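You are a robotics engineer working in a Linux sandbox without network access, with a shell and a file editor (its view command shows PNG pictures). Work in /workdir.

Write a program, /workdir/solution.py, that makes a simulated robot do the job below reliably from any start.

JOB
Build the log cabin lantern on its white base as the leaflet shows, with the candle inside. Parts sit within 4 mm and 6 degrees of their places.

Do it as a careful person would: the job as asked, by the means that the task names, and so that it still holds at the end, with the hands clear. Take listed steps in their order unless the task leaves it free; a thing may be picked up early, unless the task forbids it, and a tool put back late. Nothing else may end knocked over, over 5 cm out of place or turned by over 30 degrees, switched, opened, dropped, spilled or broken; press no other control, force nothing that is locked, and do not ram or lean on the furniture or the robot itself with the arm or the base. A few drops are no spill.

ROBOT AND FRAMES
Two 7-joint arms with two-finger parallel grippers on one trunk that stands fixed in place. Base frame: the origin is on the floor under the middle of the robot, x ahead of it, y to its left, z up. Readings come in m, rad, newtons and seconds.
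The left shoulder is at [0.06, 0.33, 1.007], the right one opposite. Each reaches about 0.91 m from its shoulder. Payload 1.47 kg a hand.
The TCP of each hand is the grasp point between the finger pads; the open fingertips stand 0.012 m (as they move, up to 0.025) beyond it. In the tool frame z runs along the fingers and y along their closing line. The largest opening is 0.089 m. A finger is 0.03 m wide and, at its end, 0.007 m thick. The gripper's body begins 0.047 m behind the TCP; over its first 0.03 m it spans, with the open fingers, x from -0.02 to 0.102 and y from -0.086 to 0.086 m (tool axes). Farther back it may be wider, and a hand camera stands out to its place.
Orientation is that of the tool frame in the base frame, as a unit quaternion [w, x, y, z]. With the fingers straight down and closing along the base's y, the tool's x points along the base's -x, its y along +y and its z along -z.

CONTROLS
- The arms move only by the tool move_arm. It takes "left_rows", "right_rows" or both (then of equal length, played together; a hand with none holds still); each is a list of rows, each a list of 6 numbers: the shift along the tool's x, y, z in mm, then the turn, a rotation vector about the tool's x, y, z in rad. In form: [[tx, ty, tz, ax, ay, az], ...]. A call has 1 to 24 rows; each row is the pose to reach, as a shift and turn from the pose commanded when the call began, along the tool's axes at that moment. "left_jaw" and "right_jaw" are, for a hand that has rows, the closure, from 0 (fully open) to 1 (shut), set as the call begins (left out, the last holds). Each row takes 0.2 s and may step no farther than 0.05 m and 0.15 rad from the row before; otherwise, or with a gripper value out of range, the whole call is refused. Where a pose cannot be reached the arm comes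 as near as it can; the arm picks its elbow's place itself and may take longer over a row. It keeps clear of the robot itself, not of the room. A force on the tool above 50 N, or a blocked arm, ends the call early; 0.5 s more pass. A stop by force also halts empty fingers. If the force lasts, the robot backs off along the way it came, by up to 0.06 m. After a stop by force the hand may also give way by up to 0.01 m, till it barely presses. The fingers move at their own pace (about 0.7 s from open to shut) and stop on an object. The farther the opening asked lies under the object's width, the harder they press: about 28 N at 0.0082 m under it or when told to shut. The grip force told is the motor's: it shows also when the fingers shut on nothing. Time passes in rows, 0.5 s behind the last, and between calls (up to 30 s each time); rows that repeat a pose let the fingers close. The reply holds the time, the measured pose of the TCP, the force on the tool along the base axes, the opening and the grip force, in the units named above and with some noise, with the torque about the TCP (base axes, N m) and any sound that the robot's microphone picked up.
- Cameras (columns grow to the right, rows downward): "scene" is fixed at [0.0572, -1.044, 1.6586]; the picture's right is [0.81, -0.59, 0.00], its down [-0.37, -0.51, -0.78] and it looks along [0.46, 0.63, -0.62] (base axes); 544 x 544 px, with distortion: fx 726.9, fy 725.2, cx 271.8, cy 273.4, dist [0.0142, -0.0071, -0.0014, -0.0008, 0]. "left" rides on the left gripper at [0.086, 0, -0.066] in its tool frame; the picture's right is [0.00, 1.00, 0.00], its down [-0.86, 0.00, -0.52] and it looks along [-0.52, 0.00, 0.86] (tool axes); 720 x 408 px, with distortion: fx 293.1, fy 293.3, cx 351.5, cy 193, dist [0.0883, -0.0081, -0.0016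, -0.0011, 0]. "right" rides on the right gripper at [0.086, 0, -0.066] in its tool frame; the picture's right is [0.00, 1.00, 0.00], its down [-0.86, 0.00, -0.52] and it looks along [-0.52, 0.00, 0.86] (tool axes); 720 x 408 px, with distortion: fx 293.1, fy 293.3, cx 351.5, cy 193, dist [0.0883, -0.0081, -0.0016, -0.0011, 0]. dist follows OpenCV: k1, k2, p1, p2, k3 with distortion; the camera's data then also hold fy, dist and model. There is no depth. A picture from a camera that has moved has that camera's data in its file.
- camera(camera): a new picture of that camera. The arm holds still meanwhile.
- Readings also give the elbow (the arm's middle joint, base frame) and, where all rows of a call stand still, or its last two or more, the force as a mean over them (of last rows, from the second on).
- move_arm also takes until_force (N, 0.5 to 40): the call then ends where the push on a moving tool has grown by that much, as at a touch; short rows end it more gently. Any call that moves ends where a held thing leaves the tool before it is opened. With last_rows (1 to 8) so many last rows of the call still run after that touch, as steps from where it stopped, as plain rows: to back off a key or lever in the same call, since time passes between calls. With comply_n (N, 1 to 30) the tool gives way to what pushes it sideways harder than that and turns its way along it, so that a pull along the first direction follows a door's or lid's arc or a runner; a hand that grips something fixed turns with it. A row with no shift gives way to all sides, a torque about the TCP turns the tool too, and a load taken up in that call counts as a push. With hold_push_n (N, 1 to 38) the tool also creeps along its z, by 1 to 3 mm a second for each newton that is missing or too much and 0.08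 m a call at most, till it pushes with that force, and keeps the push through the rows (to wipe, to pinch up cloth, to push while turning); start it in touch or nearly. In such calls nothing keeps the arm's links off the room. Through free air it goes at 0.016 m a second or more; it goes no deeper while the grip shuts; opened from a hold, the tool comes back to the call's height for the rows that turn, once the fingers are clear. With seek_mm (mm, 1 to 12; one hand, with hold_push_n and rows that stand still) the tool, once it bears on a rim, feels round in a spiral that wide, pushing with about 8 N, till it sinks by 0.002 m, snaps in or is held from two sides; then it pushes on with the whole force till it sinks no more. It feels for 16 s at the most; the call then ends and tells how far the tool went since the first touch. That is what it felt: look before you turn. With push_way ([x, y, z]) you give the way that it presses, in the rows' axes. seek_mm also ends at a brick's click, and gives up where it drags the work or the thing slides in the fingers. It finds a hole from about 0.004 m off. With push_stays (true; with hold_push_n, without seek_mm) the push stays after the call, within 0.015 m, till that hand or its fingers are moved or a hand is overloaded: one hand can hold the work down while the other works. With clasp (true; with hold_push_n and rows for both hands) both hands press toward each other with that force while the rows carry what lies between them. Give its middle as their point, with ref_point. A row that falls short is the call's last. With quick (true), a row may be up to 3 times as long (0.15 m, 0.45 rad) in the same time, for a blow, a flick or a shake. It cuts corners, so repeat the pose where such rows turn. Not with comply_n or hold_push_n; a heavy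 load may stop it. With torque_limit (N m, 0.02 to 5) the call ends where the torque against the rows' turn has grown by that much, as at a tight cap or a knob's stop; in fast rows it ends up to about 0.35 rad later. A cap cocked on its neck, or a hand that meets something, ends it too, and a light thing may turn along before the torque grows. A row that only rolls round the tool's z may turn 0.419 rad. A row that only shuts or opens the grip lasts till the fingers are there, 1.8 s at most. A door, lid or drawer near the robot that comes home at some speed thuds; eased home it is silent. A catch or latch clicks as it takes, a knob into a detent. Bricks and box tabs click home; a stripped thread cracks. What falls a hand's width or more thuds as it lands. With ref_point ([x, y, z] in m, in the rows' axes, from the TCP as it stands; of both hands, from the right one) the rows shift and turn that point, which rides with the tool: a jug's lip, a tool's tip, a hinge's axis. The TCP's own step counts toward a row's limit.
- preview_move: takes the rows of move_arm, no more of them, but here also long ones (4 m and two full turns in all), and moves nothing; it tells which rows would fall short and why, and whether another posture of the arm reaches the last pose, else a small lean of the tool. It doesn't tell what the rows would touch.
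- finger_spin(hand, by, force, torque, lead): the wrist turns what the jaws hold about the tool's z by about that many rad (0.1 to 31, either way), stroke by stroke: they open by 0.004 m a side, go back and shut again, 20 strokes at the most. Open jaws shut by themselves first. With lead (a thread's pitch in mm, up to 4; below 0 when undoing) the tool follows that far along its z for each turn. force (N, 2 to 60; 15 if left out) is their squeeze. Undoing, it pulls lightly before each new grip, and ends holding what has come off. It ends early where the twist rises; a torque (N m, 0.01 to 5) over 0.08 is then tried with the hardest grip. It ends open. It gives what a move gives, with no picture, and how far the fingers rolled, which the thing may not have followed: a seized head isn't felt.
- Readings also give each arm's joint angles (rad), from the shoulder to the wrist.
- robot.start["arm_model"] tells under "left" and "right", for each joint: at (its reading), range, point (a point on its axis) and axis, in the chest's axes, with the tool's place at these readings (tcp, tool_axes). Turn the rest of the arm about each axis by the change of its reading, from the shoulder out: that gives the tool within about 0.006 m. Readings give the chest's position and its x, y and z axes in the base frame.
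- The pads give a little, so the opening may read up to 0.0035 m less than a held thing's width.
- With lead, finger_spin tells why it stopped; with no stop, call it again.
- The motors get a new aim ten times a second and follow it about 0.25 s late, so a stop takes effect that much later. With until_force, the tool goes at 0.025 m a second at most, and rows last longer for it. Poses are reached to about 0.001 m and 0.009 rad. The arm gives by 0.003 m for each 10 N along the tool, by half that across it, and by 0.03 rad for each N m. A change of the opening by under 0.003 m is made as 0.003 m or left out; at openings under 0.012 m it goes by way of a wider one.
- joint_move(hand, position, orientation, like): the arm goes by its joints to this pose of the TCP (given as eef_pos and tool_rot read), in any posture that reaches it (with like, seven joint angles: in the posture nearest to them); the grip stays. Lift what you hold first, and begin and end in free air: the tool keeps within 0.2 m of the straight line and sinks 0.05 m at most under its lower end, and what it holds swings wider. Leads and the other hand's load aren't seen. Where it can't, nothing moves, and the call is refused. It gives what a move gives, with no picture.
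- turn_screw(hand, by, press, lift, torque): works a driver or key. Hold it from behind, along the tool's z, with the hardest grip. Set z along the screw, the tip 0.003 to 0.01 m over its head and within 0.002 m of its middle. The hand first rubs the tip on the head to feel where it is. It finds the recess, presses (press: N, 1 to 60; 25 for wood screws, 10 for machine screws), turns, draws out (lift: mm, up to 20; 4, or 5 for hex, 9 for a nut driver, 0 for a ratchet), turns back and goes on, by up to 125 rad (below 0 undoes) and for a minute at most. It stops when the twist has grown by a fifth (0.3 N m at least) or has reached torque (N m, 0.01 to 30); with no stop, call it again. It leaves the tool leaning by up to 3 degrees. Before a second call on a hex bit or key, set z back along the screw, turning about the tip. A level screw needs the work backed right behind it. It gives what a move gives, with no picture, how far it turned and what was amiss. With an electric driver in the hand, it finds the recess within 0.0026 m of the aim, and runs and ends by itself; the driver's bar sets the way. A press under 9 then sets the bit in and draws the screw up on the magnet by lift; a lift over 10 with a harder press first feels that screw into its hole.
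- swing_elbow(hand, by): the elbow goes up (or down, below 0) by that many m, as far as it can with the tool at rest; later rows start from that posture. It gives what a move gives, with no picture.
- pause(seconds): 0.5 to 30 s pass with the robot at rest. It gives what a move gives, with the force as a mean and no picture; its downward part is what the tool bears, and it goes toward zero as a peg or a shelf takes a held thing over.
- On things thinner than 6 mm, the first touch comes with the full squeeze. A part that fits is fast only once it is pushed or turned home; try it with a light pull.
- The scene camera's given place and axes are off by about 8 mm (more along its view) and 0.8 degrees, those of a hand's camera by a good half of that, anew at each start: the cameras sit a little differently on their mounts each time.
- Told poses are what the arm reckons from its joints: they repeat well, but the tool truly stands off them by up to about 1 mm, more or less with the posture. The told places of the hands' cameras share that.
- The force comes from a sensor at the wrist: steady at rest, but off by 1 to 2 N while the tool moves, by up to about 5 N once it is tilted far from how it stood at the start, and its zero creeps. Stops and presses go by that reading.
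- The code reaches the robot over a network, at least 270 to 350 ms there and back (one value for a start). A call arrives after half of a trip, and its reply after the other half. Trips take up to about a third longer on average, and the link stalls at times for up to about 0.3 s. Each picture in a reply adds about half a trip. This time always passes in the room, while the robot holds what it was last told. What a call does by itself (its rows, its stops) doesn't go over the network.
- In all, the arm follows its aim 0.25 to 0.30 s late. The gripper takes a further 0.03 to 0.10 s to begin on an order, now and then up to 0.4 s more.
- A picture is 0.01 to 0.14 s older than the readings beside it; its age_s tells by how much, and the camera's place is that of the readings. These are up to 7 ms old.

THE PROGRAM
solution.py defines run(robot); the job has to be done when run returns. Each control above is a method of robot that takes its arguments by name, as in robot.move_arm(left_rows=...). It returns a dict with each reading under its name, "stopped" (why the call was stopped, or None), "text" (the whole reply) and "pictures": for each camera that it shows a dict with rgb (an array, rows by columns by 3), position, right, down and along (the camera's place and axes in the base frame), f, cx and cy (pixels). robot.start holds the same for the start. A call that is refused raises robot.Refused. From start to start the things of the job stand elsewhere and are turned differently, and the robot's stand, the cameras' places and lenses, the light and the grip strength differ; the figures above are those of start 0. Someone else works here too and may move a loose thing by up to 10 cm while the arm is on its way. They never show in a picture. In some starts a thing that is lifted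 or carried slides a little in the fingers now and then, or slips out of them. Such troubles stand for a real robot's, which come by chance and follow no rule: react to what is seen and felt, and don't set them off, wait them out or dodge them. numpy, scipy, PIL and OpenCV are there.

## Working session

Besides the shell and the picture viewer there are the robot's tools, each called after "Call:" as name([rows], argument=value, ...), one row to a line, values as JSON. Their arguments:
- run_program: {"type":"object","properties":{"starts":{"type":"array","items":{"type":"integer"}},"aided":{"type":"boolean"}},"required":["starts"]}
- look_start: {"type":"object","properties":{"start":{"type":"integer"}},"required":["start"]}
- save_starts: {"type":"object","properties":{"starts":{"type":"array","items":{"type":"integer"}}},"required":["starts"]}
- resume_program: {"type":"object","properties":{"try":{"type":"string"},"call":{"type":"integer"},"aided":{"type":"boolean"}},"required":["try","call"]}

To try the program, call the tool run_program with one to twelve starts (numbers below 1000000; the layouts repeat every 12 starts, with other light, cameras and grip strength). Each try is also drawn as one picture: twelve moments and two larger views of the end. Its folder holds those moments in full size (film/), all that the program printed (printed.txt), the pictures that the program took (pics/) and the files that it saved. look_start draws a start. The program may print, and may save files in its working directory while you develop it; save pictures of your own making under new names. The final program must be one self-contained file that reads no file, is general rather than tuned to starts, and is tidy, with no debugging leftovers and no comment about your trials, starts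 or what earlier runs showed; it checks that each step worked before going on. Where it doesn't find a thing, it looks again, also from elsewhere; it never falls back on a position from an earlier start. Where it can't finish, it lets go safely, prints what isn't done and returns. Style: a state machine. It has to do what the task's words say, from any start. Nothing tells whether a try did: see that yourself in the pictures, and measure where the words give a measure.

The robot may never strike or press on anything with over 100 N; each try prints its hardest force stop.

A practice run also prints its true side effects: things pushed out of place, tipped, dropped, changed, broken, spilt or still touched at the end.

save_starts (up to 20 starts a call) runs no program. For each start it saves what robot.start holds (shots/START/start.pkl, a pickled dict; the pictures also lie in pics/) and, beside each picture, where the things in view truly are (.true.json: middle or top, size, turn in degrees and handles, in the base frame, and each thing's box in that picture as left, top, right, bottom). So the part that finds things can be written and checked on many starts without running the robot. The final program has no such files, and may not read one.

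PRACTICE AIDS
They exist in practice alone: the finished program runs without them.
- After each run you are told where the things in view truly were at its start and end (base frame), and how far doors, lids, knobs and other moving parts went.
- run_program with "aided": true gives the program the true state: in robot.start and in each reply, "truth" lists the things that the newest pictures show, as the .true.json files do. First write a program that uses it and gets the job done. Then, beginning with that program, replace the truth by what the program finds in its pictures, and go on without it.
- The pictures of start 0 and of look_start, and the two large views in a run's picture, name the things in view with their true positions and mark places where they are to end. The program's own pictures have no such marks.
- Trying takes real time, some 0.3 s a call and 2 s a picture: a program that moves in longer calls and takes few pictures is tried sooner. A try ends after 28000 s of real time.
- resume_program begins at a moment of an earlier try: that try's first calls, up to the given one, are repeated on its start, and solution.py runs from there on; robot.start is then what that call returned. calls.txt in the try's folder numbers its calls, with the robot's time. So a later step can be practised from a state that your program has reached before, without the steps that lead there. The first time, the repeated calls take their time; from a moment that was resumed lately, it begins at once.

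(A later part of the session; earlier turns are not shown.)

```bash
cd /workdir && cat src/f_search.py src/g_arm.py
```

```text
# --------------------------------------------------------------------------------------
# Finding parts in pictures
# --------------------------------------------------------------------------------------

LOOK_ALIKES = {"pale log": "short log", "short log": "pale log"}


def ground_votes(pictures, colour):
    """A grid over the table, and in how many pictures each cell has this colour."""
    cells = np.mgrid[200:1400:4, -1100:1100:4].transpose(1, 2, 0)
    votes = np.zeros(cells.shape[:2], int)
    for picture in pictures:
        pixels, inside = picture.pixels(np.dstack([cells, np.full(votes.shape, TABLE)]))
        u, v = (pixels[inside] / 2).astype(int).T
        votes[inside] += picture.odds[colour, v, u] > 0.5
    return cells, votes


def largest_patch(cells, chosen, counted):
    """The convex outline of the connected patch of chosen cells that has most counted ones."""
    labels, _ = ndimage.label(ndimage.binary_opening(chosen, iterations=2))
    sizes = np.bincount(labels[counted & (labels > 0)], minlength=1)
    if sizes.max() < 300:
        return None
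    points = cells[labels == sizes.argmax()]
    return points[ConvexHull(points).vertices]


def find_mat(pictures):
    cells, votes = ground_votes(pictures, MAT)
    return largest_patch(cells, votes > 0, within(cells, WORK_AREA))


def find_leaflet(pictures, mat, known):
    """The leaflet, from the foot of the cream patch that hides the mat in every picture."""
    cells, cream = ground_votes(pictures, CREAM)
    hidden = (ground_votes(pictures, MAT)[1] < cream / 2) & within(cells, mat)
    outline = largest_patch(cells, ndimage.binary_closing(hidden, iterations=3), cream > 0)
    if outline is None:
        return None
    outline = cv2.approxPolyDP(outline[:, None].astype(np.int32), 10, True)[:, 0]
    sides = np.roll(outline, -1, 0) - outline
    foot = sides[:, 1].argmin()
    slant = np.degrees(np.arctan2(sides[foot, 0], -sides[foot, 1]))
    leaflet = Thing("leaflet", pose((*(outline[foot] + sides[foot] / 2), TABLE)) @ turn(EZ, slant))
    places = np.array([leaflet.pose @ pose(y * EY) for y in range(-200, 201, 4)])
    leaflet.put(places[Search(pictures, known).colour_score(leaflet.shape, places, 2500)[0].argmax()])
    fit(pictures, [leaflet], {leaflet: spread((10, 10, 0.1), (0.1, 0.1, 3))}, (12, 8, 5, 4, 3), known)
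    return leaflet


def find_base(pictures, mat):
    search = Search(pictures, [])
    for _ in range(4):
        bases = [Thing("base", place) for place in search.propose("base", lambda p: within(p, mat), "upright")]
        bases += [Thing("base", base.pose @ turn(EZ, 180)) for base in bases]
        for base in bases:
            fit(pictures, [base], {base: spread((20, 20, 0.1), (0.02, 0.02, 10))}, (30, 30, 20, 12, 8, 6))
        scores = [search.colour_score(base.shape, base.pose[None], 600)[0][0] for base in bases]
        if max(scores, default=0) > 0.55:
            return bases[np.argmax(scores)]
    return None


def at_rest(thing, others):
    """Whether the table and the other things bear a thing that lies like this."""
    points = apply(thing.pose, thing.shape.cloud)
    gaps = points[:, 2] - TABLE
    for other in others:
        if np.linalg.norm(other.middle - thing.middle) < other.shape.radius + thing.shape.radius:
            gaps = np.minimum(gaps, other.shape.distance(apply(inverse(other.pose), points)))
    contacts = points[gaps < max(gaps.min(), 0) + 1.5] - apply(thing.pose, thing.shape.skin.mean(0))
    return abs(gaps.min()) < 4.5 and (contacts @ circle(1, 0).T).max(0).min() > -5


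def find_mount(picture):
    """Sets how far the camera is shifted on its hand, from the open fingers in its picture."""
    fingers, robot, picture.robot = Thing("fingers", picture.tool.pose), picture.robot, []
    fit([picture], [fingers], {picture.mount: spread(4, 0.01)}, (40, 30, 20, 12, 8, 4, 3))
    picture.robot, picture.mount.nominal = robot, picture.mount.local


class Search:
    """Judges poses of a part against pictures, given the other things that are known."""

    def __init__(self, pictures, known):
        self.pictures, self.known = pictures, list(known)
        self.drawn = [picture.render(known)[:2] for picture in pictures]
        self.chance = np.random.default_rng(len(known))

    def add(self, thing):
        self.known.append(thing)
        for picture, (depth, colour) in zip(self.pictures, self.drawn):
            new_depth, new_colour, _ = picture.render([thing])
            colour[new_depth < depth] = new_colour[new_depth < depth]
            np.minimum(depth, new_depth, out=depth)

    def colour_score(self, shape, poses, count=160):
        """How well each pose's skin matches unexplained colour, and how many views' worth of it shows."""
        skin, facing, colours = shape.skin[:count], shape.facing[:count], shape.colours[:count]
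        total, seen = np.zeros((2, len(poses)))
        for picture, (depth, colour) in zip(self.pictures, self.drawn):
            into = (inverse(picture.pose) @ poses).astype(np.float32)
            middles = into[:, :3, :3] @ shape.middle + into[:, :3, 3]
            near = np.flatnonzero(np.all(np.abs(middles[:, :2]) < middles[:, 2:] * [1.2, 0.7] + shape.radius, 1))
            turns = into[near, :3, :3].transpose(0, 2, 1)
            points = skin.astype(np.float32) @ turns + into[near, None, :3, 3]
            area = np.maximum(-np.sum(facing.astype(np.float32) @ turns * unit(points), 2), 0)
            pixels, inside = picture.project(points)
            u, v = np.where(inside[..., None], pixels / 2 + 0.5, 0).astype(int).transpose(2, 0, 1)
            gap, odds = depth[v, u] - points[..., 2], picture.odds[colours, v, u]
            odds = np.where(colour[v, u] == colours, np.where(gap < 6, -0.5, np.minimum(odds, 0.4)), odds)
            share = area * inside * (gap > -4) / (area.sum(1, keepdims=True) + 1e-6)
            total[near] += np.sum(share * odds, 1)
            seen[near] += share.sum(1)
        return total / (seen + 0.15), seen

    def _scatter(self, kind, count, lying):
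        """Random poses that put a point of the part on a pixel of its colour."""
        shape, chance, rays = shape_of(kind), self.chance, []
        for picture, (depth, colour) in zip(self.pictures, self.drawn):
            spots = (picture.odds[shape.colour] > 0.6) & (colour != BLACK)
            spots &= (colour == MAT) | ((colour != shape.colour) & (lying == "piled"))
            ways = picture.rays[ndimage.binary_erosion(spots)] @ picture.pose[:3, :3].T
            rays.append(np.c_[np.tile(picture.pose[:3, 3], (len(ways), 1)), ways][ways[:, 2] < -0.2])
        rays = np.vstack(rays)
        if not len(rays):
            return np.zeros((0, 4, 4))
        eyes, ways = np.split(chance.choice(rays, count), 2, axis=1)
        poses = from_twists(chance.uniform(0, 2 * np.pi, (count, 1)) * np.r_[0, 0, 0, EZ])
        if lying == "piled":
            poses = poses @ from_twists(chance.normal(size=(count, 6)) * spread(0, (15, 15, 0)))
        if lying != "upright":
            poses = poses @ chance.choice(rests_of(kind), count)
        poses[:, 2, 3] += TABLE + (lying == "piled") * 150 * chance.random(count) ** 2
        anchors = chance.choice(shape.skin[shape.colours == shape.colour], count)
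        anchors = np.einsum("nij,nj->ni", poses[:, :3, :3], anchors) + poses[:, :3, 3]
        poses[:, :3, 3] += eyes + ways * (anchors[:, 2:] - eyes[:, 2:]) / ways[:, 2:] - anchors
        return poses

    def propose(self, kind, allowed, lying, count=4):
        """The best few distinct poses by colour, among those whose middles `allowed` accepts."""
        shape = shape_of(kind)
        poses = self._scatter(kind, 20000, lying)
        poses = poses[allowed(poses[:, :3, :3] @ shape.middle + poses[:, :3, 3])]
        poses = poses[:{"upright": 700, "fallen": 1500, "piled": 6000}[lying]]
        if not len(poses):
            return []
        scores = self.colour_score(shape, poses, 80)[0]
        freedom = np.array([1, 1, 1, 2, 2, 1] if lying == "piled" else [1, 1, 0, 0, 0, 1])
        freedom = freedom / np.r_[1, 1, 1, [shape.radius] * 3] * np.sqrt(shape.radius / 80)
        for size, keep in ((14, 24), (12, 20), (10, 16), (7, 12), (5, 8), (3, 5), (2, 3), (1.2, 2)):
            keep = (keep + count) * (3 if lying == "piled" else 1)
            poses = self._distinct(shape, poses, scores, keep)
            moves = from_twists((self.chance.normal(size=(len(poses), 16, 6)) * size * freedom
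                                 * (np.arange(16) > 0)[:, None]).reshape(-1, 6))
            poses = np.repeat(poses, 16, axis=0)
            middles = poses[:, :3, :3] @ shape.middle + poses[:, :3, 3]
            moves[:, :3, 3] += middles - np.einsum("nij,nj->ni", moves[:, :3, :3], middles)
            poses = moves @ poses
            scores = self.colour_score(shape, poses)[0] - ~allowed(middles)
        return list(self._distinct(shape, poses[scores > 0.05], scores[scores > 0.05], count))

    @staticmethod
    def _distinct(shape, poses, scores, count):
        poses = poses[np.argsort(-scores)]
        marks = np.c_[poses[:, :3, :3] @ shape.middle + poses[:, :3, 3], 25 * poses[:, 2, :3] * [1, 0, 1]]
        chosen, left = [], np.arange(len(poses))
        while len(left) and len(chosen) < count:
            chosen.append(left[0])
            left = left[np.linalg.norm(marks[left] - marks[left[0]], axis=1) > 6 + shape.radius / 4]
        return poses[chosen]

    def align(self, thing, sizes, pivot=None):
        """Moves a thing, by up to about twice these sizes of twist about a pivot, onto edges and colour."""
        shape, views = thing.shape, []
        pivot = pose(shape.middle) if pivot is None else pivot
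        for picture in self.pictures:
            index = picture.outlines([thing], self.known)[0]
            lengthwise = np.abs(shape.tangents[index, 0]) > 0.999
            index = np.r_[index[lengthwise][:50], index[~lengthwise][:70]]
            if len(index) > 10:
                ends = apply(thing.pose, shape.points[index] + 0.5 * np.array([[[0]], [[1]]]) * shape.tangents[index])
                x, y = unit(np.diff(picture.pixels(ends)[0], axis=0)[0]).T
                views.append((picture, shape.points[index], np.c_[y * y - x * x, -2 * x * y]))
        if not views:
            return
        twists = np.zeros((1, 6))
        for scale, children, keep in ((1, 500, 12), (0.4, 30, 8), (0.2, 30, 4), (0.1, 30, 2), (0.04, 40, 1)):
            steps = self.chance.normal(size=(len(twists), children, 6)) * (np.arange(children) > 0)[:, None]
            twists = (twists[:, None] + steps * scale * sizes).reshape(-1, 6)
            poses = thing.pose @ pivot @ from_twists(twists) @ inverse(pivot)
            edges = 0
            for picture, points, directions in views:
                into = inverse(picture.pose) @ poses
                pixels = picture.project(points @ into[:, :3, :3].transpose(0, 2, 1) + into[:, None, :3, 3])[0]
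                edges += np.sum(cv2.remap(picture.grain, pixels.astype(np.float32), None, cv2.INTER_LINEAR)
                                * directions, axis=(1, 2))
            scores = edges / sum(len(view[1]) for view in views) + 0.7 * self.colour_score(shape, poses)[0]
            scores -= 0.006 * np.sum((twists / np.maximum(sizes, 1e-6)) ** 2, 1)
            best = np.argsort(-scores)[:keep]
            twists = twists[best]
        thing.put(poses[best[0]])

    def settle(self, thing, lying):
        """Sharpens a rough pose and gives its support."""
        if lying == "piled":
            self.align(thing, spread(3, (10, 3, 3)))
        elif lying == "upright":
            self.align(thing, spread((4, 2, 0), (0, 0, 2)))
        else:
            self.align(thing, spread(1.5, (6, 1.5, 1.5)))
        sizes = spread((2, 2, 0.2), (0.1, 0.1, 2)) if lying == "upright" else spread(1.5, (8, 2, 2))
        fit(self.pictures, [thing], {thing: sizes}, (3, 2, 1.5), self.known)
        return self.support(thing)

    def collect(self, kinds, allowed, lying, bar, hints=()):
        """Finds as many as it can of the listed kinds, best supported first, and adds them to the known.

        Where there are hints, only poses near those are tried.
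        """
        pool = [Thing(hint.kind, hint.pose) for hint in hints] or [
            Thing(kind, place) for kind in dict.fromkeys(kinds)
            for place in self.propose(kind, allowed, lying, kinds.count(kind) + 2)]
        supports = {thing: self.settle(thing, lying) for thing in pool}
        supports.update({hint: self.support(hint) for hint in hints})
        wanted, found = list(kinds), []
        for thing in sorted(supports, key=lambda t: -supports[t].worth):
            if not (supports[thing].clears(bar - 0.1) and self.support(thing).clears(bar - 0.1)):
                continue
            rivals = {thing: self.support(thing)}
            if LOOK_ALIKES.get(thing.kind) in wanted:
                for x in (-20, 20):
                    rival = Thing(LOOK_ALIKES[thing.kind], thing.pose @ pose(x * EX))
                    rivals[rival] = self.settle(rival, lying)
            if lying == "upright":
                rivals = {t: s for t, s in rivals.items() if allowed(apply(t.pose, 0.9 * t.shape.corners)).all()}
            else:
                rivals = {t: s for t, s in rivals.items() if at_rest(t, self.known)}
            best = max(rivals, key=lambda t: rivals[t].worth, default=None)
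            if best and best.kind in wanted and rivals[best].clears(bar):
                wanted.remove(best.kind)
                found.append(best)
                self.add(best)
        return found

    def support(self, thing):
        """The share of its edges that the pictures bear out, its colour score, and how much of it shows."""
        hits, counts = np.zeros(2), np.zeros(2)
        for picture in self.pictures:
            index = picture.outlines([thing], self.known)[0]
            if len(index) > 5:
                _, _, offsets, weights = picture.match(thing, index, 2)
                lengthwise = (np.abs(thing.shape.tangents[index, 0]) > 0.999).astype(int)
                hits += np.bincount(lengthwise, np.minimum(2 * weights, 1) * (np.abs(offsets) < 0.9), 2)
                counts += np.bincount(lengthwise, minlength=2)
        share = np.min((hits + 10 * hits.sum() / (counts.sum() + 10)) / (counts + 10))
        colour, seen = self.colour_score(thing.shape, thing.pose[None], 600)
        return Support(share, colour[0], seen[0])


@dataclass
class Support:
    edges: float
    colour: float
    seen: float

    @property
    def worth(self):
        return self.edges + 0.5 * self.colour

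    def clears(self, bar):
        return self.edges >= bar - 0.1 and self.worth >= bar + 0.2 and self.seen > 0.3

    @property
    def absent(self):
        return self.seen > 0.2 and self.worth < 0.5


# --------------------------------------------------------------------------------------
# An arm
# --------------------------------------------------------------------------------------


def line_of(start, end, step):
    """Poses from just after the start to the end, at most a step (mm) and 7 degrees apart."""
    distance, angle = apart(start, end)
    count = int(max(distance / step, angle / 7)) + 1
    return [between(start, end, (i + 1) / count) for i in range(count)]


class Arm:
    """`tool` is a guess carried by the told pose, so that pictures can correct it."""

    def __init__(self, robot, name):
        start, self.side = robot.start, 1 if name == "left" else -1
        chest = pose(1000 * np.array(start["chest position"]), np.array(start["chest axes"]).T)
        self.robot, self.name = robot, name
        self.chain = Chain(start["arm_model"][name], chest, self.side)
        self.park = pose((450, 450 * self.side, 980)) @ turn(EX, 180)
        self.tool, self.mount, self.grip = Guess(), Guess(nominal=np.eye(4)), Guess()
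        self._read(start)

    def _read(self, reply):
        def reading(name):
            return np.array(reply[f"{self.name}_{name}"], float)

        rotation = Rotation.from_quat(np.roll(reading("tool_rot"), -1)).as_matrix()
        self._stand(pose(1000 * reading("eef_pos"), rotation))
        self.joints, self.force = reading("joint angles"), reading("force")
        self.opening = min(1000 * float(reading("grip_width")), WIDEST)
        return reply["stopped"]

    def _stand(self, told):
        self.tool = self.grip.carrier = Guess(self.tool.local, Guess(told), nominal=np.eye(4))

    def follow(self, poses, opening=None, **options):
        """Takes the tool through the poses. Gives why it was stopped, or None."""
        if opening is not None:
            options[f"{self.name}_jaw"] = float(np.clip(1 - opening / WIDEST, 0, 1))
        for first in range(0, len(poses), 24):
            rows = [to_twist(inverse(self.tool.pose) @ place).tolist() for place in poses[first:first + 24]]
            stopped = self._read(self.robot.move_arm(**{f"{self.name}_rows": rows}, **options))
            if stopped:
                return stopped
        return None

    def go(self, place, step=20, opening=None, **options):
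        return self.follow(line_of(self.tool.pose, place, step), opening, **options)

    def set_opening(self, opening):
        return self.follow([self.tool.pose], opening)

    def swing(self, joints):
        """Goes to a posture by the joints; where that is refused, the tool takes the same way by rows."""
        place = self.chain.place(joints)[0]
        quaternion = np.roll(Rotation.from_matrix(place[:3, :3]).as_quat(), 1)
        try:
            reply = self.robot.joint_move(hand=self.name, position=(place[:3, 3] / 1000).tolist(),
                                          orientation=quaternion.tolist(), like=joints.tolist())
        except self.robot.Refused:
            places = [self.tool.pose] + [self.chain.place(q)[0] for q in np.linspace(self.joints, joints, 9)[1:]]
            return self.follow([p for a, b in zip(places, places[1:]) for p in line_of(a, b, 35)])
        self.tool = Guess()
        return self._read(reply)

    def look(self, other):
        data = self.robot.camera(camera=self.name)["pictures"][self.name]
        self._stand(told_tool(data))
        return Picture(data, self.tool, self.mount, [(self.tool, hand_solids(round(self.opening))[:6]),
                                                     (other.tool, hand_solids(round(other.opening)))])

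    def view(self, eye, target, yaw):
        """The tool's pose that puts the camera at the eye, looking at the target."""
        along = unit(np.subtract(target, eye))
        right = unit(np.cross(along, turn(EZ, yaw)[:3, 0]))
        return pose(eye, np.c_[right, np.cross(along, right), along]) @ inverse(CAMERA)
```

```bash
cd /workdir && cat src/h_plan.py
```

```text
# --------------------------------------------------------------------------------------
# Planning: free ways for the arm, and transfers of a part
# --------------------------------------------------------------------------------------

PLAY = 9  # how much wider than a part the fingers open to take it or let it go
LIFT = 40


class Room:
    """The table and some things on it, as obstacles."""

    FAR = 40.0

    def __init__(self, things):
        self.clouds = [apply(thing.pose, thing.shape.cloud) for thing in things]
        self.middles = np.array([thing.middle for thing in things]).reshape(-1, 3)
        self.radii = np.array([thing.shape.radius for thing in things])

    def _near(self, middles, radii, limit):
        spans = np.linalg.norm(self.middles[:, None] - middles, axis=2) - self.radii[:, None] - radii
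        return np.vstack([np.zeros((0, 3))] + [self.clouds[i] for i in np.flatnonzero(spans.min(1) < limit)])

    def gap(self, place, solids, limit=FAR):
        """The least distance from the solids, at this pose, to anything; at most the limit."""
        middles, radii = np.array([s.middle for s in solids]), np.array([s.radius for s in solids])
        corners = np.vstack([s.corners for s in solids])
        points = apply(inverse(place), self._near(apply(place, middles), radii, limit))
        points = points[np.all((points > corners.min(0) - limit) & (points < corners.max(0) + limit), 1)]
        least = min(limit, apply(place, corners)[:, 2].min() - TABLE)
        for solid in solids:
            close = points[np.sum((points - solid.middle) ** 2, 1) < (solid.radius + max(least, 0)) ** 2]
            least = min(least, solid.distance(close).min(initial=limit))
        return least

    def forearm_gap(self, elbow, wrist):
        middles = np.linspace(wrist, elbow, 8)
        points = self._near(middles, np.full(8, 60), self.FAR)[::4]
        spans = np.linalg.norm(points[:, None] - middles, axis=2)
        return min(spans.min(initial=np.inf), middles[:, 2].min() - TABLE) - 60


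class Router:
    """Finds postures to pass through, by the joints, with the hand and its load clear of the room."""

    LEVERS = np.array([700, 700, 450, 450, 330, 330, 130])
    MARGIN = 18

    def __init__(self, room, arm, load=None):
        self.room, self.chain, self.hand = room, arm.chain, hand_solids(round(arm.opening))
        self.load = load and (inverse(arm.tool.pose) @ load.pose, load.shape.solids)

    def gap(self, joints):
        tool, elbow, wrist = self.chain.place(joints)
        gaps = [self.room.gap(tool, self.hand), self.room.forearm_gap(elbow, wrist)]
        if self.load:
            gaps.append(self.room.gap(tool @ self.load[0], self.load[1]))
        return min(gaps)

    def length(self, start, end):
        """The farthest that any point of the hand can go between two postures."""
        return np.abs(end - start) @ self.LEVERS

    def clear(self, start, end):
        """Whether the way keeps the margin; near an end it may be as close as that end is."""
        length, done = self.length(start, end) + 1, 0
        first, last = self.gap(start), self.gap(end)
        while done < length:
            needed = min(self.MARGIN, first + 0.04 * done, last + 0.04 * (length - done)) - 2
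            room = self.gap(start + (end - start) * done / length) - needed
            if room < 0:
                return False
            done += 12 + 1.5 * room
        return True

    def withdrawn(self, joints, lowest):
        """Free postures near this one, with the tool raised over that height and drawn toward the shoulder."""
        tool, found = self.chain.place(joints)[0], []
        inward = unit((self.chain.shoulder - tool[:3, 3]) * [1, 1, 0])
        for rise, pull in itertools.product((30, 60, 100, 160, 250), (0, 80, 170)):
            high = shifted(tool, max(lowest + rise - tool[2, 3], 0) * EZ + pull * inward)
            high = shifted(high, max(14 - self.chain.spare(high), 0) * 1.3 * inward)
            posture = self.chain.posture(high, joints, 6)[0]
            if posture is not None and self.length(joints, posture) > 20 and self.gap(posture) > self.MARGIN:
                found.append(posture)
        return found

    def route(self, start, end):
        """The postures to go through, the end included; None where no way was found."""
        if self.clear(start, end):
            return [end]
        lowest = min(self.chain.place(joints)[0][2, 3] for joints in (start, end))
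        ups, downs = ([[]] + [[q] for q in self.withdrawn(joints, lowest)] for joints in (start, end))
        ways = [[start, *up, *down, end] for up in ups for down in downs][1:]
        known = {}
        for way in sorted(ways, key=lambda way: sum(200 + self.length(a, b) for a, b in zip(way, way[1:]))):
            for a, b in sorted(zip(way, way[1:]), key=lambda leg: self.length(*leg)):
                if (id(a), id(b)) not in known:
                    known[id(a), id(b)] = self.clear(a, b)
                if not known[id(a), id(b)]:
                    break
            else:
                return way[1:]
        return None


@dataclass
class Access:
    """How a hand gets to a part's place: the tool's pose there, and the poses and postures
    in free air from which it comes and to which it goes, empty and loaded."""

    tool: np.ndarray
    strain: float
    empty: np.ndarray
    empty_joints: np.ndarray
    loaded: np.ndarray
    loaded_joints: np.ndarray


@dataclass
class Transfer:
    part: Thing
    arm: Arm
    hold: np.ndarray
    width: float
    pick: Access
    goal: np.ndarray
    drop: Access
    cost: float


class Planner:
    """Plans transfers of one part among the other things, unlike those that have failed."""

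    def __init__(self, arms, part, others, mat, failed):
        self.arms, self.part, self.mat, self.failed = arms, part, mat, failed
        self.room = Room(others)

    @staticmethod
    def rough_costs(arm, places, holds):
        """For each place and hold: the strain by reach and view alone; inf where the table is in the way."""
        tools = places[:, None] @ holds.tools
        lowest = np.empty(tools.shape[:2])
        for width in np.unique(holds.widths):
            corners = np.vstack([s.corners for s in hand_solids(round(width))[:4] + hand_solids(round(width))[6:8]])
            rows = tools[:, holds.widths == width, 2]
            lowest[:, holds.widths == width] = (rows[..., :3] @ corners.T).min(-1) + rows[..., 3]
        spare = arm.chain.spare(tools)
        costs = stretch(spare) + (np.maximum(70 - tools[..., 2, :3] @ CAMERA[:3, 3], 0) / 30) ** 2
        return np.where((spare > 6) & (lowest > TABLE + 0.3), costs, np.inf)

    def access(self, arm, place, hold, width, near=None):
        """None where the hand cannot take or leave the part at this place with this hold."""
        tool, hand = place @ hold, hand_solids(round(width + PLAY))
        room = Room([Thing(self.part.kind, place)])
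        if self.room.gap(tool, hand[:4], 3) < 0.2 or room.gap(tool, hand[4:], 6) < 3:
            return None
        leeway = self.room.gap(tool, hand[4:], 16)
        if leeway < 4:
            return None
        joints, strain = arm.chain.posture(tool, near, 0.15)
        if joints is None or self.room.forearm_gap(*arm.chain.place(joints)[1:]) < 10:
            return None
        loaded = shifted(tool, LIFT * EZ)
        loaded_joints, loaded_strain = arm.chain.posture(loaded, joints, 10)
        if loaded_joints is None or np.abs(loaded_joints - joints).max() > 0.6:
            return None
        if min(self.room.gap(shifted(tool, rise * EZ), hand, 3) for rise in (10, 25, LIFT)) < 1:
            return None
        upward = unit(EZ - tool[2, 1] * tool[:3, 1])
        for way in (upward, unit(upward - tool[:3, 2]), -tool[:3, 2]):
            for distance in range(10, 100, 10):
                empty = shifted(tool, distance * way)
                gap = min(r.gap(empty, hand, 14) for r in (room, self.room))
                if gap < 1.5 or gap > 12:
                    break
            empty_joints, empty_strain = arm.chain.posture(empty, joints, 10) if gap > 12 else (None, 0)
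            if empty_joints is not None and np.abs(empty_joints - joints).max() < 0.6:
                strain = max(strain, loaded_strain, empty_strain) + ((16 - leeway) / 5) ** 2
                return Access(tool, strain, empty, empty_joints, loaded, loaded_joints)
        return None

    def best(self, start, goals, extras, holds, vet=lambda index: 0.0, checks=400):
        """The cheapest transfer from the start to one of the goals, each of which has an extra cost.

        `vet` gives a goal's further cost, and is asked only once a transfer to it has been found.
        """
        options = []
        for number, arm in enumerate(self.arms):
            at_start = self.rough_costs(arm, start[None], holds)[0] + holds.costs
            usable = np.argsort(at_start)[:min(np.isfinite(at_start).sum(), 150000 // len(goals))]
            turns = np.arccos(np.clip((np.sum(goals[:, :3, :3] * start[:3, :3], (1, 2)) - 1) / 2, -1, 1))
            costs = self.rough_costs(arm, goals, holds.only(usable)) + at_start[usable]
            costs += (extras + 0.1 * turns ** 2)[:, None]
            for failure in (plan for plan in self.failed if plan.arm is arm):
                tools = start @ holds.tools[usable]
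                near = np.linalg.norm(tools[:, :3, 3] - failure.pick.tool[:3, 3], axis=1) < 50
                costs += 3 * (near & (np.sum(tools[:, :3, :3] * failure.pick.tool[:3, :3], (1, 2)) > 2.8))
            goal, hold = np.nonzero(np.isfinite(costs))
            options.append(np.c_[costs[goal, hold], np.full(len(goal), number), goal, usable[hold]])
        options = np.vstack(options)
        picks, vetted, best = {}, {}, None
        for cost, *indices in options[np.argsort(options[:, 0])]:
            number, goal, index = map(int, indices)
            arm, hold, width = self.arms[number], holds.tools[index], holds.widths[index]
            if checks < 0 or (best and cost > best.cost - 0.3):
                break
            if (number, index) not in picks:
                picks[number, index], checks = self.access(arm, start, hold, width), checks - 1
            pick = picks[number, index]
            if pick is None or vetted.get(goal) == np.inf:
                continue
            drop, checks = self.access(arm, goals[goal], hold, width, pick.loaded_joints), checks - 1
            if drop:
                vetted[goal] = vetted[goal] if goal in vetted else vet(goal)
                cost += vetted[goal] + 0.5 * (pick.strain + drop.strain)
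                cost += 0.1 * np.abs(pick.loaded_joints - drop.loaded_joints).max() ** 2
                if cost < (best.cost if best else np.inf):
                    best, checks = Transfer(self.part, arm, hold, width, pick, goals[goal], drop, cost), min(checks, 100)
        return best

    def direct(self, start, seat):
        holds, goals = holds_at(self.part.kind, start), seat @ symmetries_of(self.part.kind)
        return self.best(start, goals, np.zeros(len(goals)), holds.only(holds.exact))

    def free_places(self, rest):
        """Some poses on the mat, of the part lying like this, with room round them; and their costs."""
        taken = np.zeros((400, 400), bool)
        for cloud in self.room.clouds:
            taken[tuple(np.clip((cloud[:, :2] + (0, 800)) // 4, 0, 399).astype(int).T)] = True
        room = 4 * ndimage.distance_transform_edt(~taken)
        spots, places, costs = box(range(520, 800, 20), range(-600, 601, 20), [TABLE]), [], []
        for yaw in range(0, 360, 30):
            lying = turn(EZ, yaw) @ rest
            points = spots[:, None] + apply(lying, self.part.shape.skin[:60])
            gaps = room[tuple(((points[..., :2] + (0, 800)) // 4).astype(int).transpose(2, 0, 1))].min(1)
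            cost = np.linalg.norm(spots - self.part.middle, axis=1) / 300 + np.maximum(60 - gaps, 0) / 25
            cost[(gaps < 22) | ~within(points, self.mat, 25).all(1)] = np.inf
            for _ in range(6):
                if np.isfinite(cost.min()):
                    places.append(shifted(lying, spots[cost.argmin()]))
                    costs.append(cost.min())
                    cost[np.linalg.norm(spots - spots[cost.argmin()], axis=1) < 70] = np.inf
        return np.array(places).reshape(-1, 4, 4), np.array(costs)

    def aside(self):
        """A transfer to a free place on the mat."""
        start = self.part.pose
        places, extras = self.free_places(nearest_twin(self.part.kind, np.eye(4), start))
        return self.best(start, places, extras, holds_at(self.part.kind, start)) if len(places) else None

    def staged(self, seat, spare_seats):
        """A transfer to a place (on the mat, or a spare seat) from which the part can go to its seat."""
        kind, start = self.part.kind, self.part.pose
        twins = symmetries_of(kind)
        places, extras = self.free_places(nearest_twin(kind, np.eye(4), start))
        if len(spare_seats):
            places = np.vstack([places] + [place @ twins for place in spare_seats])
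            extras = np.r_[extras, np.zeros(len(places) - len(extras))]
        onward = np.full(len(places), np.inf)
        holds = holds_of(kind).only(holds_of(kind).exact)
        for arm in self.arms:
            at_seat = self.rough_costs(arm, seat @ twins, holds).min(0) + holds.costs
            usable = np.argsort(at_seat)[:400]
            for twin in twins[::len(twins) // 2] if kind in ROUND else twins:
                costs = self.rough_costs(arm, places @ twin, holds.only(usable)) + at_seat[usable]
                onward = np.minimum(onward, costs.min(1, initial=np.inf))
        places, extras, onward = (array[np.isfinite(onward)] for array in (places, extras, onward))
        if not len(places):
            return None

        def vet(index):
            second = self.direct(places[index], seat)
            return second.cost - onward[index] if second else np.inf

        return self.best(start, places, 3 + extras + onward, holds_at(kind, start), vet)
```

```bash
cd /workdir && sed -n 1,300p src/i_job.py
```

```text
# --------------------------------------------------------------------------------------
# The job: a state machine. Each state does its step, checks it and gives the next state
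# --------------------------------------------------------------------------------------

HOVER = 17  # how high over its seat a part is lined up
FLAT = spread((1.5, 1.5, 0.15), (0.1, 0.1, 1.5))
FREE = spread(1.0, (3, 1, 1))
SEATED = spread((0.5, 0.5, 0.2), (0.4, 0.15, 0.3))
SLIDE = spread((3, 0.2, 3), (0.7, 5, 0.5))


class Stuck(Exception):
    """The job cannot go on."""


def sits(part, place, slack=1.0):
    """Whether a part is at a place, whichever way round it lies."""
    twin = nearest_twin(part.kind, place, part.pose)
    points = part.shape.middle + 0.75 * (part.shape.corners - part.shape.middle)
    off = apply(part.pose, points) - apply(twin, points)
    return np.linalg.norm(off, axis=1).max() < 3.2 * slack and np.abs(off[:, 2]).max() < 2.2 * slack


class Job:
    def __init__(self, robot):
        self.robot = robot
        self.arms = [Arm(robot, "left"), Arm(robot, "right")]
        self.steps = leaflet_steps()
        self.seats = [seat for step in self.steps for seat in step]
        self.base, self.mat, self.leaflet = None, None, None
        self.loose, self.lost = [], []
        self.seat, self.plan, self.held, self.watcher, self.final = None, None, None, None, False
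        self.tries, self.failed, self.inspected = dict.fromkeys(self.seats, 0), [], []

    def run(self):
        state = self.survey
        try:
            while state:
                state = state()
        except (Stuck, self.robot.Refused) as trouble:
            print("Stopped:", trouble)
            self.let_go()
        missing = [seat.kind for seat in self.seats if seat.part is None]
        print("Not in place: " + ", ".join(missing) if missing else "The lantern is built.")

    # What is known ---------------------------------------------------------------------

    @property
    def seated(self):
        return [seat.part for seat in self.seats if seat.part]

    @property
    def things(self):
        return [thing for thing in (self.base, self.leaflet, *self.seated, *self.loose) if thing]

    def besides(self, part):
        return [thing for thing in self.things if thing is not part]

    def other(self, arm):
        return self.arms[arm is self.arms[0]]

    def place_of(self, seat):
        """The seat's pose, shifted and turned as the parts that bear it are."""
        place, points, shifts = self.base.pose @ seat.local, [], []
        for under in (under for under in seat.on if under.part):
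            meant = nearest_twin(under.kind, self.base.pose @ under.local, under.part.pose)
            points.append(apply(inverse(place), under.part.middle) * EX)
            moved = apply(under.part.pose @ inverse(meant), apply(place, points[-1]))
            shifts.append(apply(inverse(place), moved) - points[-1])
        if not points:
            return place
        share = 0.5 if seat.kind.endswith("log") else 1.0
        yaw = (shifts[0][1] - shifts[-1][1]) / (points[0][0] - points[-1][0]) if len(points) > 1 else 0
        return place @ from_twist(share * np.r_[np.mean(shifts, axis=0)[:2], 0, 0, 0, yaw])

    def on_mat(self, points):
        result = within(points, self.mat)
        if self.leaflet:
            footprint = apply(self.leaflet.pose, np.array([(12, -215, 0), (400, -215, 0), (400, 215, 0), (12, 215, 0)]))
            result &= ~within(points, footprint[:, :2])
        return result

    def seat_part(self, seat, part):
        self.loose.remove(part)
        seat.part = part
        part.ride(self.base)
        part.anchor()

    def unseat(self, part):
        part.ride(None)
        for seat in self.seats:
            if seat.part is part:
                seat.part = None
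                self.loose.append(part)
        self.inspected = [other for other in self.inspected if other is not part]

    def lose(self, part):
        self.unseat(part)
        self.loose.remove(part)
        self.lost.append(part)
        self.held = None if self.held is part else self.held

    # Moving and looking ------------------------------------------------------------------

    def travel(self, arm, joints):
        """Takes the arm to a posture by a free way. Gives whether it got there."""
        load = self.held if self.held and self.held.carrier is arm.grip else None
        room = Room(self.besides(load) + [Thing("hand", self.other(arm).tool.pose)])
        route = Router(room, arm, load).route(arm.joints, joints)
        if route is None:
            return False
        for stop in route:
            if arm.swing(stop):
                return False
        return apart(arm.tool.pose, arm.chain.place(joints)[0])[0] < 12

    def park(self, arm):
        if apart(arm.tool.pose, arm.park)[0] > 20:
            for _ in range(3):
                if self.travel(arm, arm.chain.posture(arm.park, arm.joints, 0.1)[0]):
                    return
                arm.go(shifted(arm.tool.pose, (-10, 0, 40)), 4, until_force=10)
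            raise Stuck(f"the {arm.name} arm cannot get out of the way")

    def look_from(self, arm, views):
        """Pictures from those of the views (eye, target, yaw) that the arm can get to."""
        self.park(self.other(arm))
        pictures = []
        for view in views:
            joints = arm.chain.posture(arm.view(*view), arm.joints, 0.1)[0]
            if joints is not None and self.travel(arm, joints):
                pictures.append(arm.look(self.other(arm)))
                pictures[-1].read_colours(self.things)
        return pictures

    def look_all_over(self, arm, shift=0):
        side, y = arm.side, 35 * (arm.side - 1) + shift
        return self.look_from(arm, [((520, 300 * side + y, 1060), (570, 300 * side + y, TABLE), 0),
                                    ((700, 430 * side + y, 1020), (720, 300 * side + y, TABLE), -70 * side),
                                    ((660, 390 * side + y, 1060), (750, 380 * side + y, TABLE), 0),
                                    ((640, 130 * side + y, 1020), (730, 80 * side + y, TABLE), -20 * side)])

    def look_round(self, point):
        """Pictures of a point from two sides."""
        arm = self.arms[int(point[1] < -30)]
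        eye = np.array([np.clip(point[0] - 70, 480, 690), point[1], 1050])
        return self.look_from(arm, [(eye + (0, 40 * arm.side, 0), point, 0),
                                    (eye + (40, 130 * arm.side, -10), point, -60 * arm.side)])

    def look_at_cabin(self, arm):
        """Pictures of the cabin from the front and from the arm's side."""
        middle = apply(self.base.pose @ CABIN, 70 * EZ)
        return self.look_from(arm, [(middle + (-215, 10 * arm.side, 130), middle, 0),
                                    (middle + (-120, 190 * arm.side, 140), middle, -58 * arm.side)])

    def sharpen(self, pictures, reaches=(5, 3, 2, 1.5), doubtful=()):
        """Fits the hands' poses and all known things to the pictures."""
        free = {picture.tool: spread(1.0, 0.12) for picture in pictures}
        free[self.base] = spread((1, 1, 0.1), (0.03, 0.03, 0.3))
        free.update({part: FREE if part in doubtful else SEATED for part in self.seated})
        for part in self.loose:
            free[part] = FLAT if part.pose[2, 2] > 0.9995 and part.pose[2, 3] < TABLE + 1 else FREE
        if self.held:
            arm = self.plan.arm
            free.update({self.held: spread(0.2, (1, 0.1, 0.1)), arm.grip: SLIDE, arm.tool: spread(1.0, 0.12)})
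        fit(pictures, self.besides(self.leaflet), free, reaches, self.things)

    def check_neighbours(self, pictures):
        """Counts as lost the loose parts that should show in the pictures and do not."""
        things = self.things
        odds, areas = sum(picture.agreement(things) for picture in pictures)
        for thing, total, area in zip(things, odds, areas):
            if thing in self.loose and thing is not self.held and area > 120 and total < -0.1 * area:
                if Search(pictures, self.besides(thing)).support(thing).absent:
                    self.lose(thing)

    def observe(self, arm, part, sizes, pivot=None):
        """Takes a picture and fits everything to it. Gives the support of one part, which may
        be off by about these sizes of twist about the pivot."""
        picture = arm.look(self.other(arm))
        picture.read_colours(self.things)
        self.sharpen([picture])
        search = Search([picture], self.besides(part))
        support, place = search.support(part), part.pose
        for scale in (1, 2.5):
            if support.edges > 0.6:
                break
            trial = Thing(part.kind, place)
            search.align(trial, scale * sizes, pivot)
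            fit([picture], [trial], {trial: spread(0.5, 0.7)}, (3, 2, 1.5), search.known)
            if search.support(trial).worth > support.worth + 0.04:
                part.put(trial.pose)
                part.nominal = None
                self.sharpen([picture], (3, 2, 1.5))
                support = search.support(part)
        self.check_neighbours([picture])
        return support

    def observe_held(self):
        """Sees whether the part has slid in the fingers.

        Its own hand's camera judges its distance poorly, so a slight change of that is not believed.
        """
        arm, part = self.plan.arm, self.held
        grip, local = arm.grip.local, part.local
        support = self.observe(self.watcher, part, spread((3, 0.1, 3), (1, 4, 0.3)), inverse(local))
        change = to_twist(arm.grip.local @ part.local @ inverse(grip @ local) @ grip)[:3] - grip[:3, 3]
        sight = unit(grip[:3, 3] - CAMERA[:3, 3])
        across, angle = np.linalg.norm(np.cross(change, sight)), apart(arm.grip.local @ part.local, grip @ local)[1]
        if self.watcher is arm and across < 1.2 and abs(change @ sight) < 2.5 and angle < 2:
            arm.grip.local, part.local = grip, local
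        return support

    def post_watcher(self, place):
        """A board held by its faces shows edge-on to its own hand, so the other hand comes to watch the place."""
        self.watcher = self.plan.arm
        if self.plan.part.kind == "board" and abs(self.plan.hold[2, 1]) > 0.9:
            arm, target = self.other(self.plan.arm), place[:3, 3]
            for back, aside, yaw in itertools.product((90, 130), (110, 160), (40, 70, 0)):
                view = arm.view(target + (-back, aside * arm.side, 230), target, -yaw * arm.side)
                joints, strain = arm.chain.posture(view, arm.joints, 0.1)
                if strain < 4 and self.travel(arm, joints):
                    self.watcher = arm
                    return

    # States -----------------------------------------------------------------------------

    def survey(self):
        """Finds the cameras' true places, the mat, the base, the leaflet and the parts."""
        pictures = []
        for shift in (0, 50, -50):
            for arm in self.arms:
                new = self.look_all_over(arm, shift)
                if new and not shift:
                    find_mount(new[len(new) // 2])
                pictures += new
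            self.mat = find_mat(pictures)
            self.base = None if self.mat is None else find_base(pictures, self.mat)
            if self.base:
                break
        else:
            raise Stuck("the base was not found")
        mounts = {arm.mount: spread((0.1, 0.1, 0.5), 0.5) for arm in self.arms}
        fit(pictures, [self.base], {**mounts, self.base: spread((8, 8, 0.3), (0.05, 0.05, 3))}, (6, 5, 4, 3, 2))
        self.leaflet = find_leaflet(pictures, self.mat, [self.base])
        self.lost = [Thing(seat.kind, self.base.pose) for seat in self.seats]
        for _ in range(4):
            self.gather(pictures, "upright", 0.55)
            free = {arm.mount: spread((0.3, 0.3, 0.5), 0.5) for arm in self.arms}
            free.update({picture.tool: spread(0.7, 0.08) for picture in pictures})
            free.update({thing: FLAT for thing in self.besides(self.leaflet)})
            fit(pictures, self.besides(self.leaflet), free, (4, 3, 2, 1.5), self.things)
            if not self.lost:
                break
        return self.choose

    def gather(self, pictures, lying, bar, hints=()):
        """Finds lost parts in the pictures."""
        kinds = [part.kind for part in self.lost]
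        for found in Search(pictures, self.things).collect(kinds, self.on_mat, lying, bar, hints):
            kin = [part for part in self.lost if part.kind == found.kind]
            self.lost.remove(min(kin, key=lambda part: np.linalg.norm(part.middle - found.middle)))
            self.loose.append(found)

    def search(self):
        """Looks for the lost parts: round where they last were, then all over the table."""
        tours = [lambda: self.look_round(self.lost[0].middle)]
        tours += [lambda shift=shift: [p for arm in self.arms for p in self.look_all_over(arm, shift)]
                  for shift in (40, -40)]
        for tour in tours:
            pictures = tour()
            self.check_neighbours(pictures)
            self.sharpen(pictures)
            self.gather(pictures, "piled", 0.55, self.lost)
            for lying in ("upright", "fallen", "upright", "fallen", "piled", "piled"):
                if self.lost:
                    self.gather(pictures, lying, 0.55)
            if not self.lost:
                return self.choose
        raise Stuck("not found: " + ", ".join(part.kind for part in self.lost))

    def choose(self):
        """Picks the next seat in the leaflet's order, a part for it and a way to get it there."""
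        if self.lost:
            return self.search
        step = next((step for step in self.steps if not all(seat.part for seat in step)), [])
        empty = [seat for seat in step if not seat.part]
        if len(empty) == len(step) and any(part not in self.inspected for part in self.seated):
            return self.inspect
        if not empty:
            return self.finish
        self.seat = max(empty, key=lambda seat: round(self.place_of(seat)[0, 3] / 30))
        self.tries[self.seat] += 1
        if self.tries[self.seat] > 12:
            raise Stuck(f"the {self.seat.kind} does not get to its seat")
        for seat, part in itertools.product([self.seat] if self.seat.kind == "board" else empty, self.loose):
            if part.kind == seat.kind and sits(part, self.place_of(seat)):
                self.seat_part(seat, part)
```

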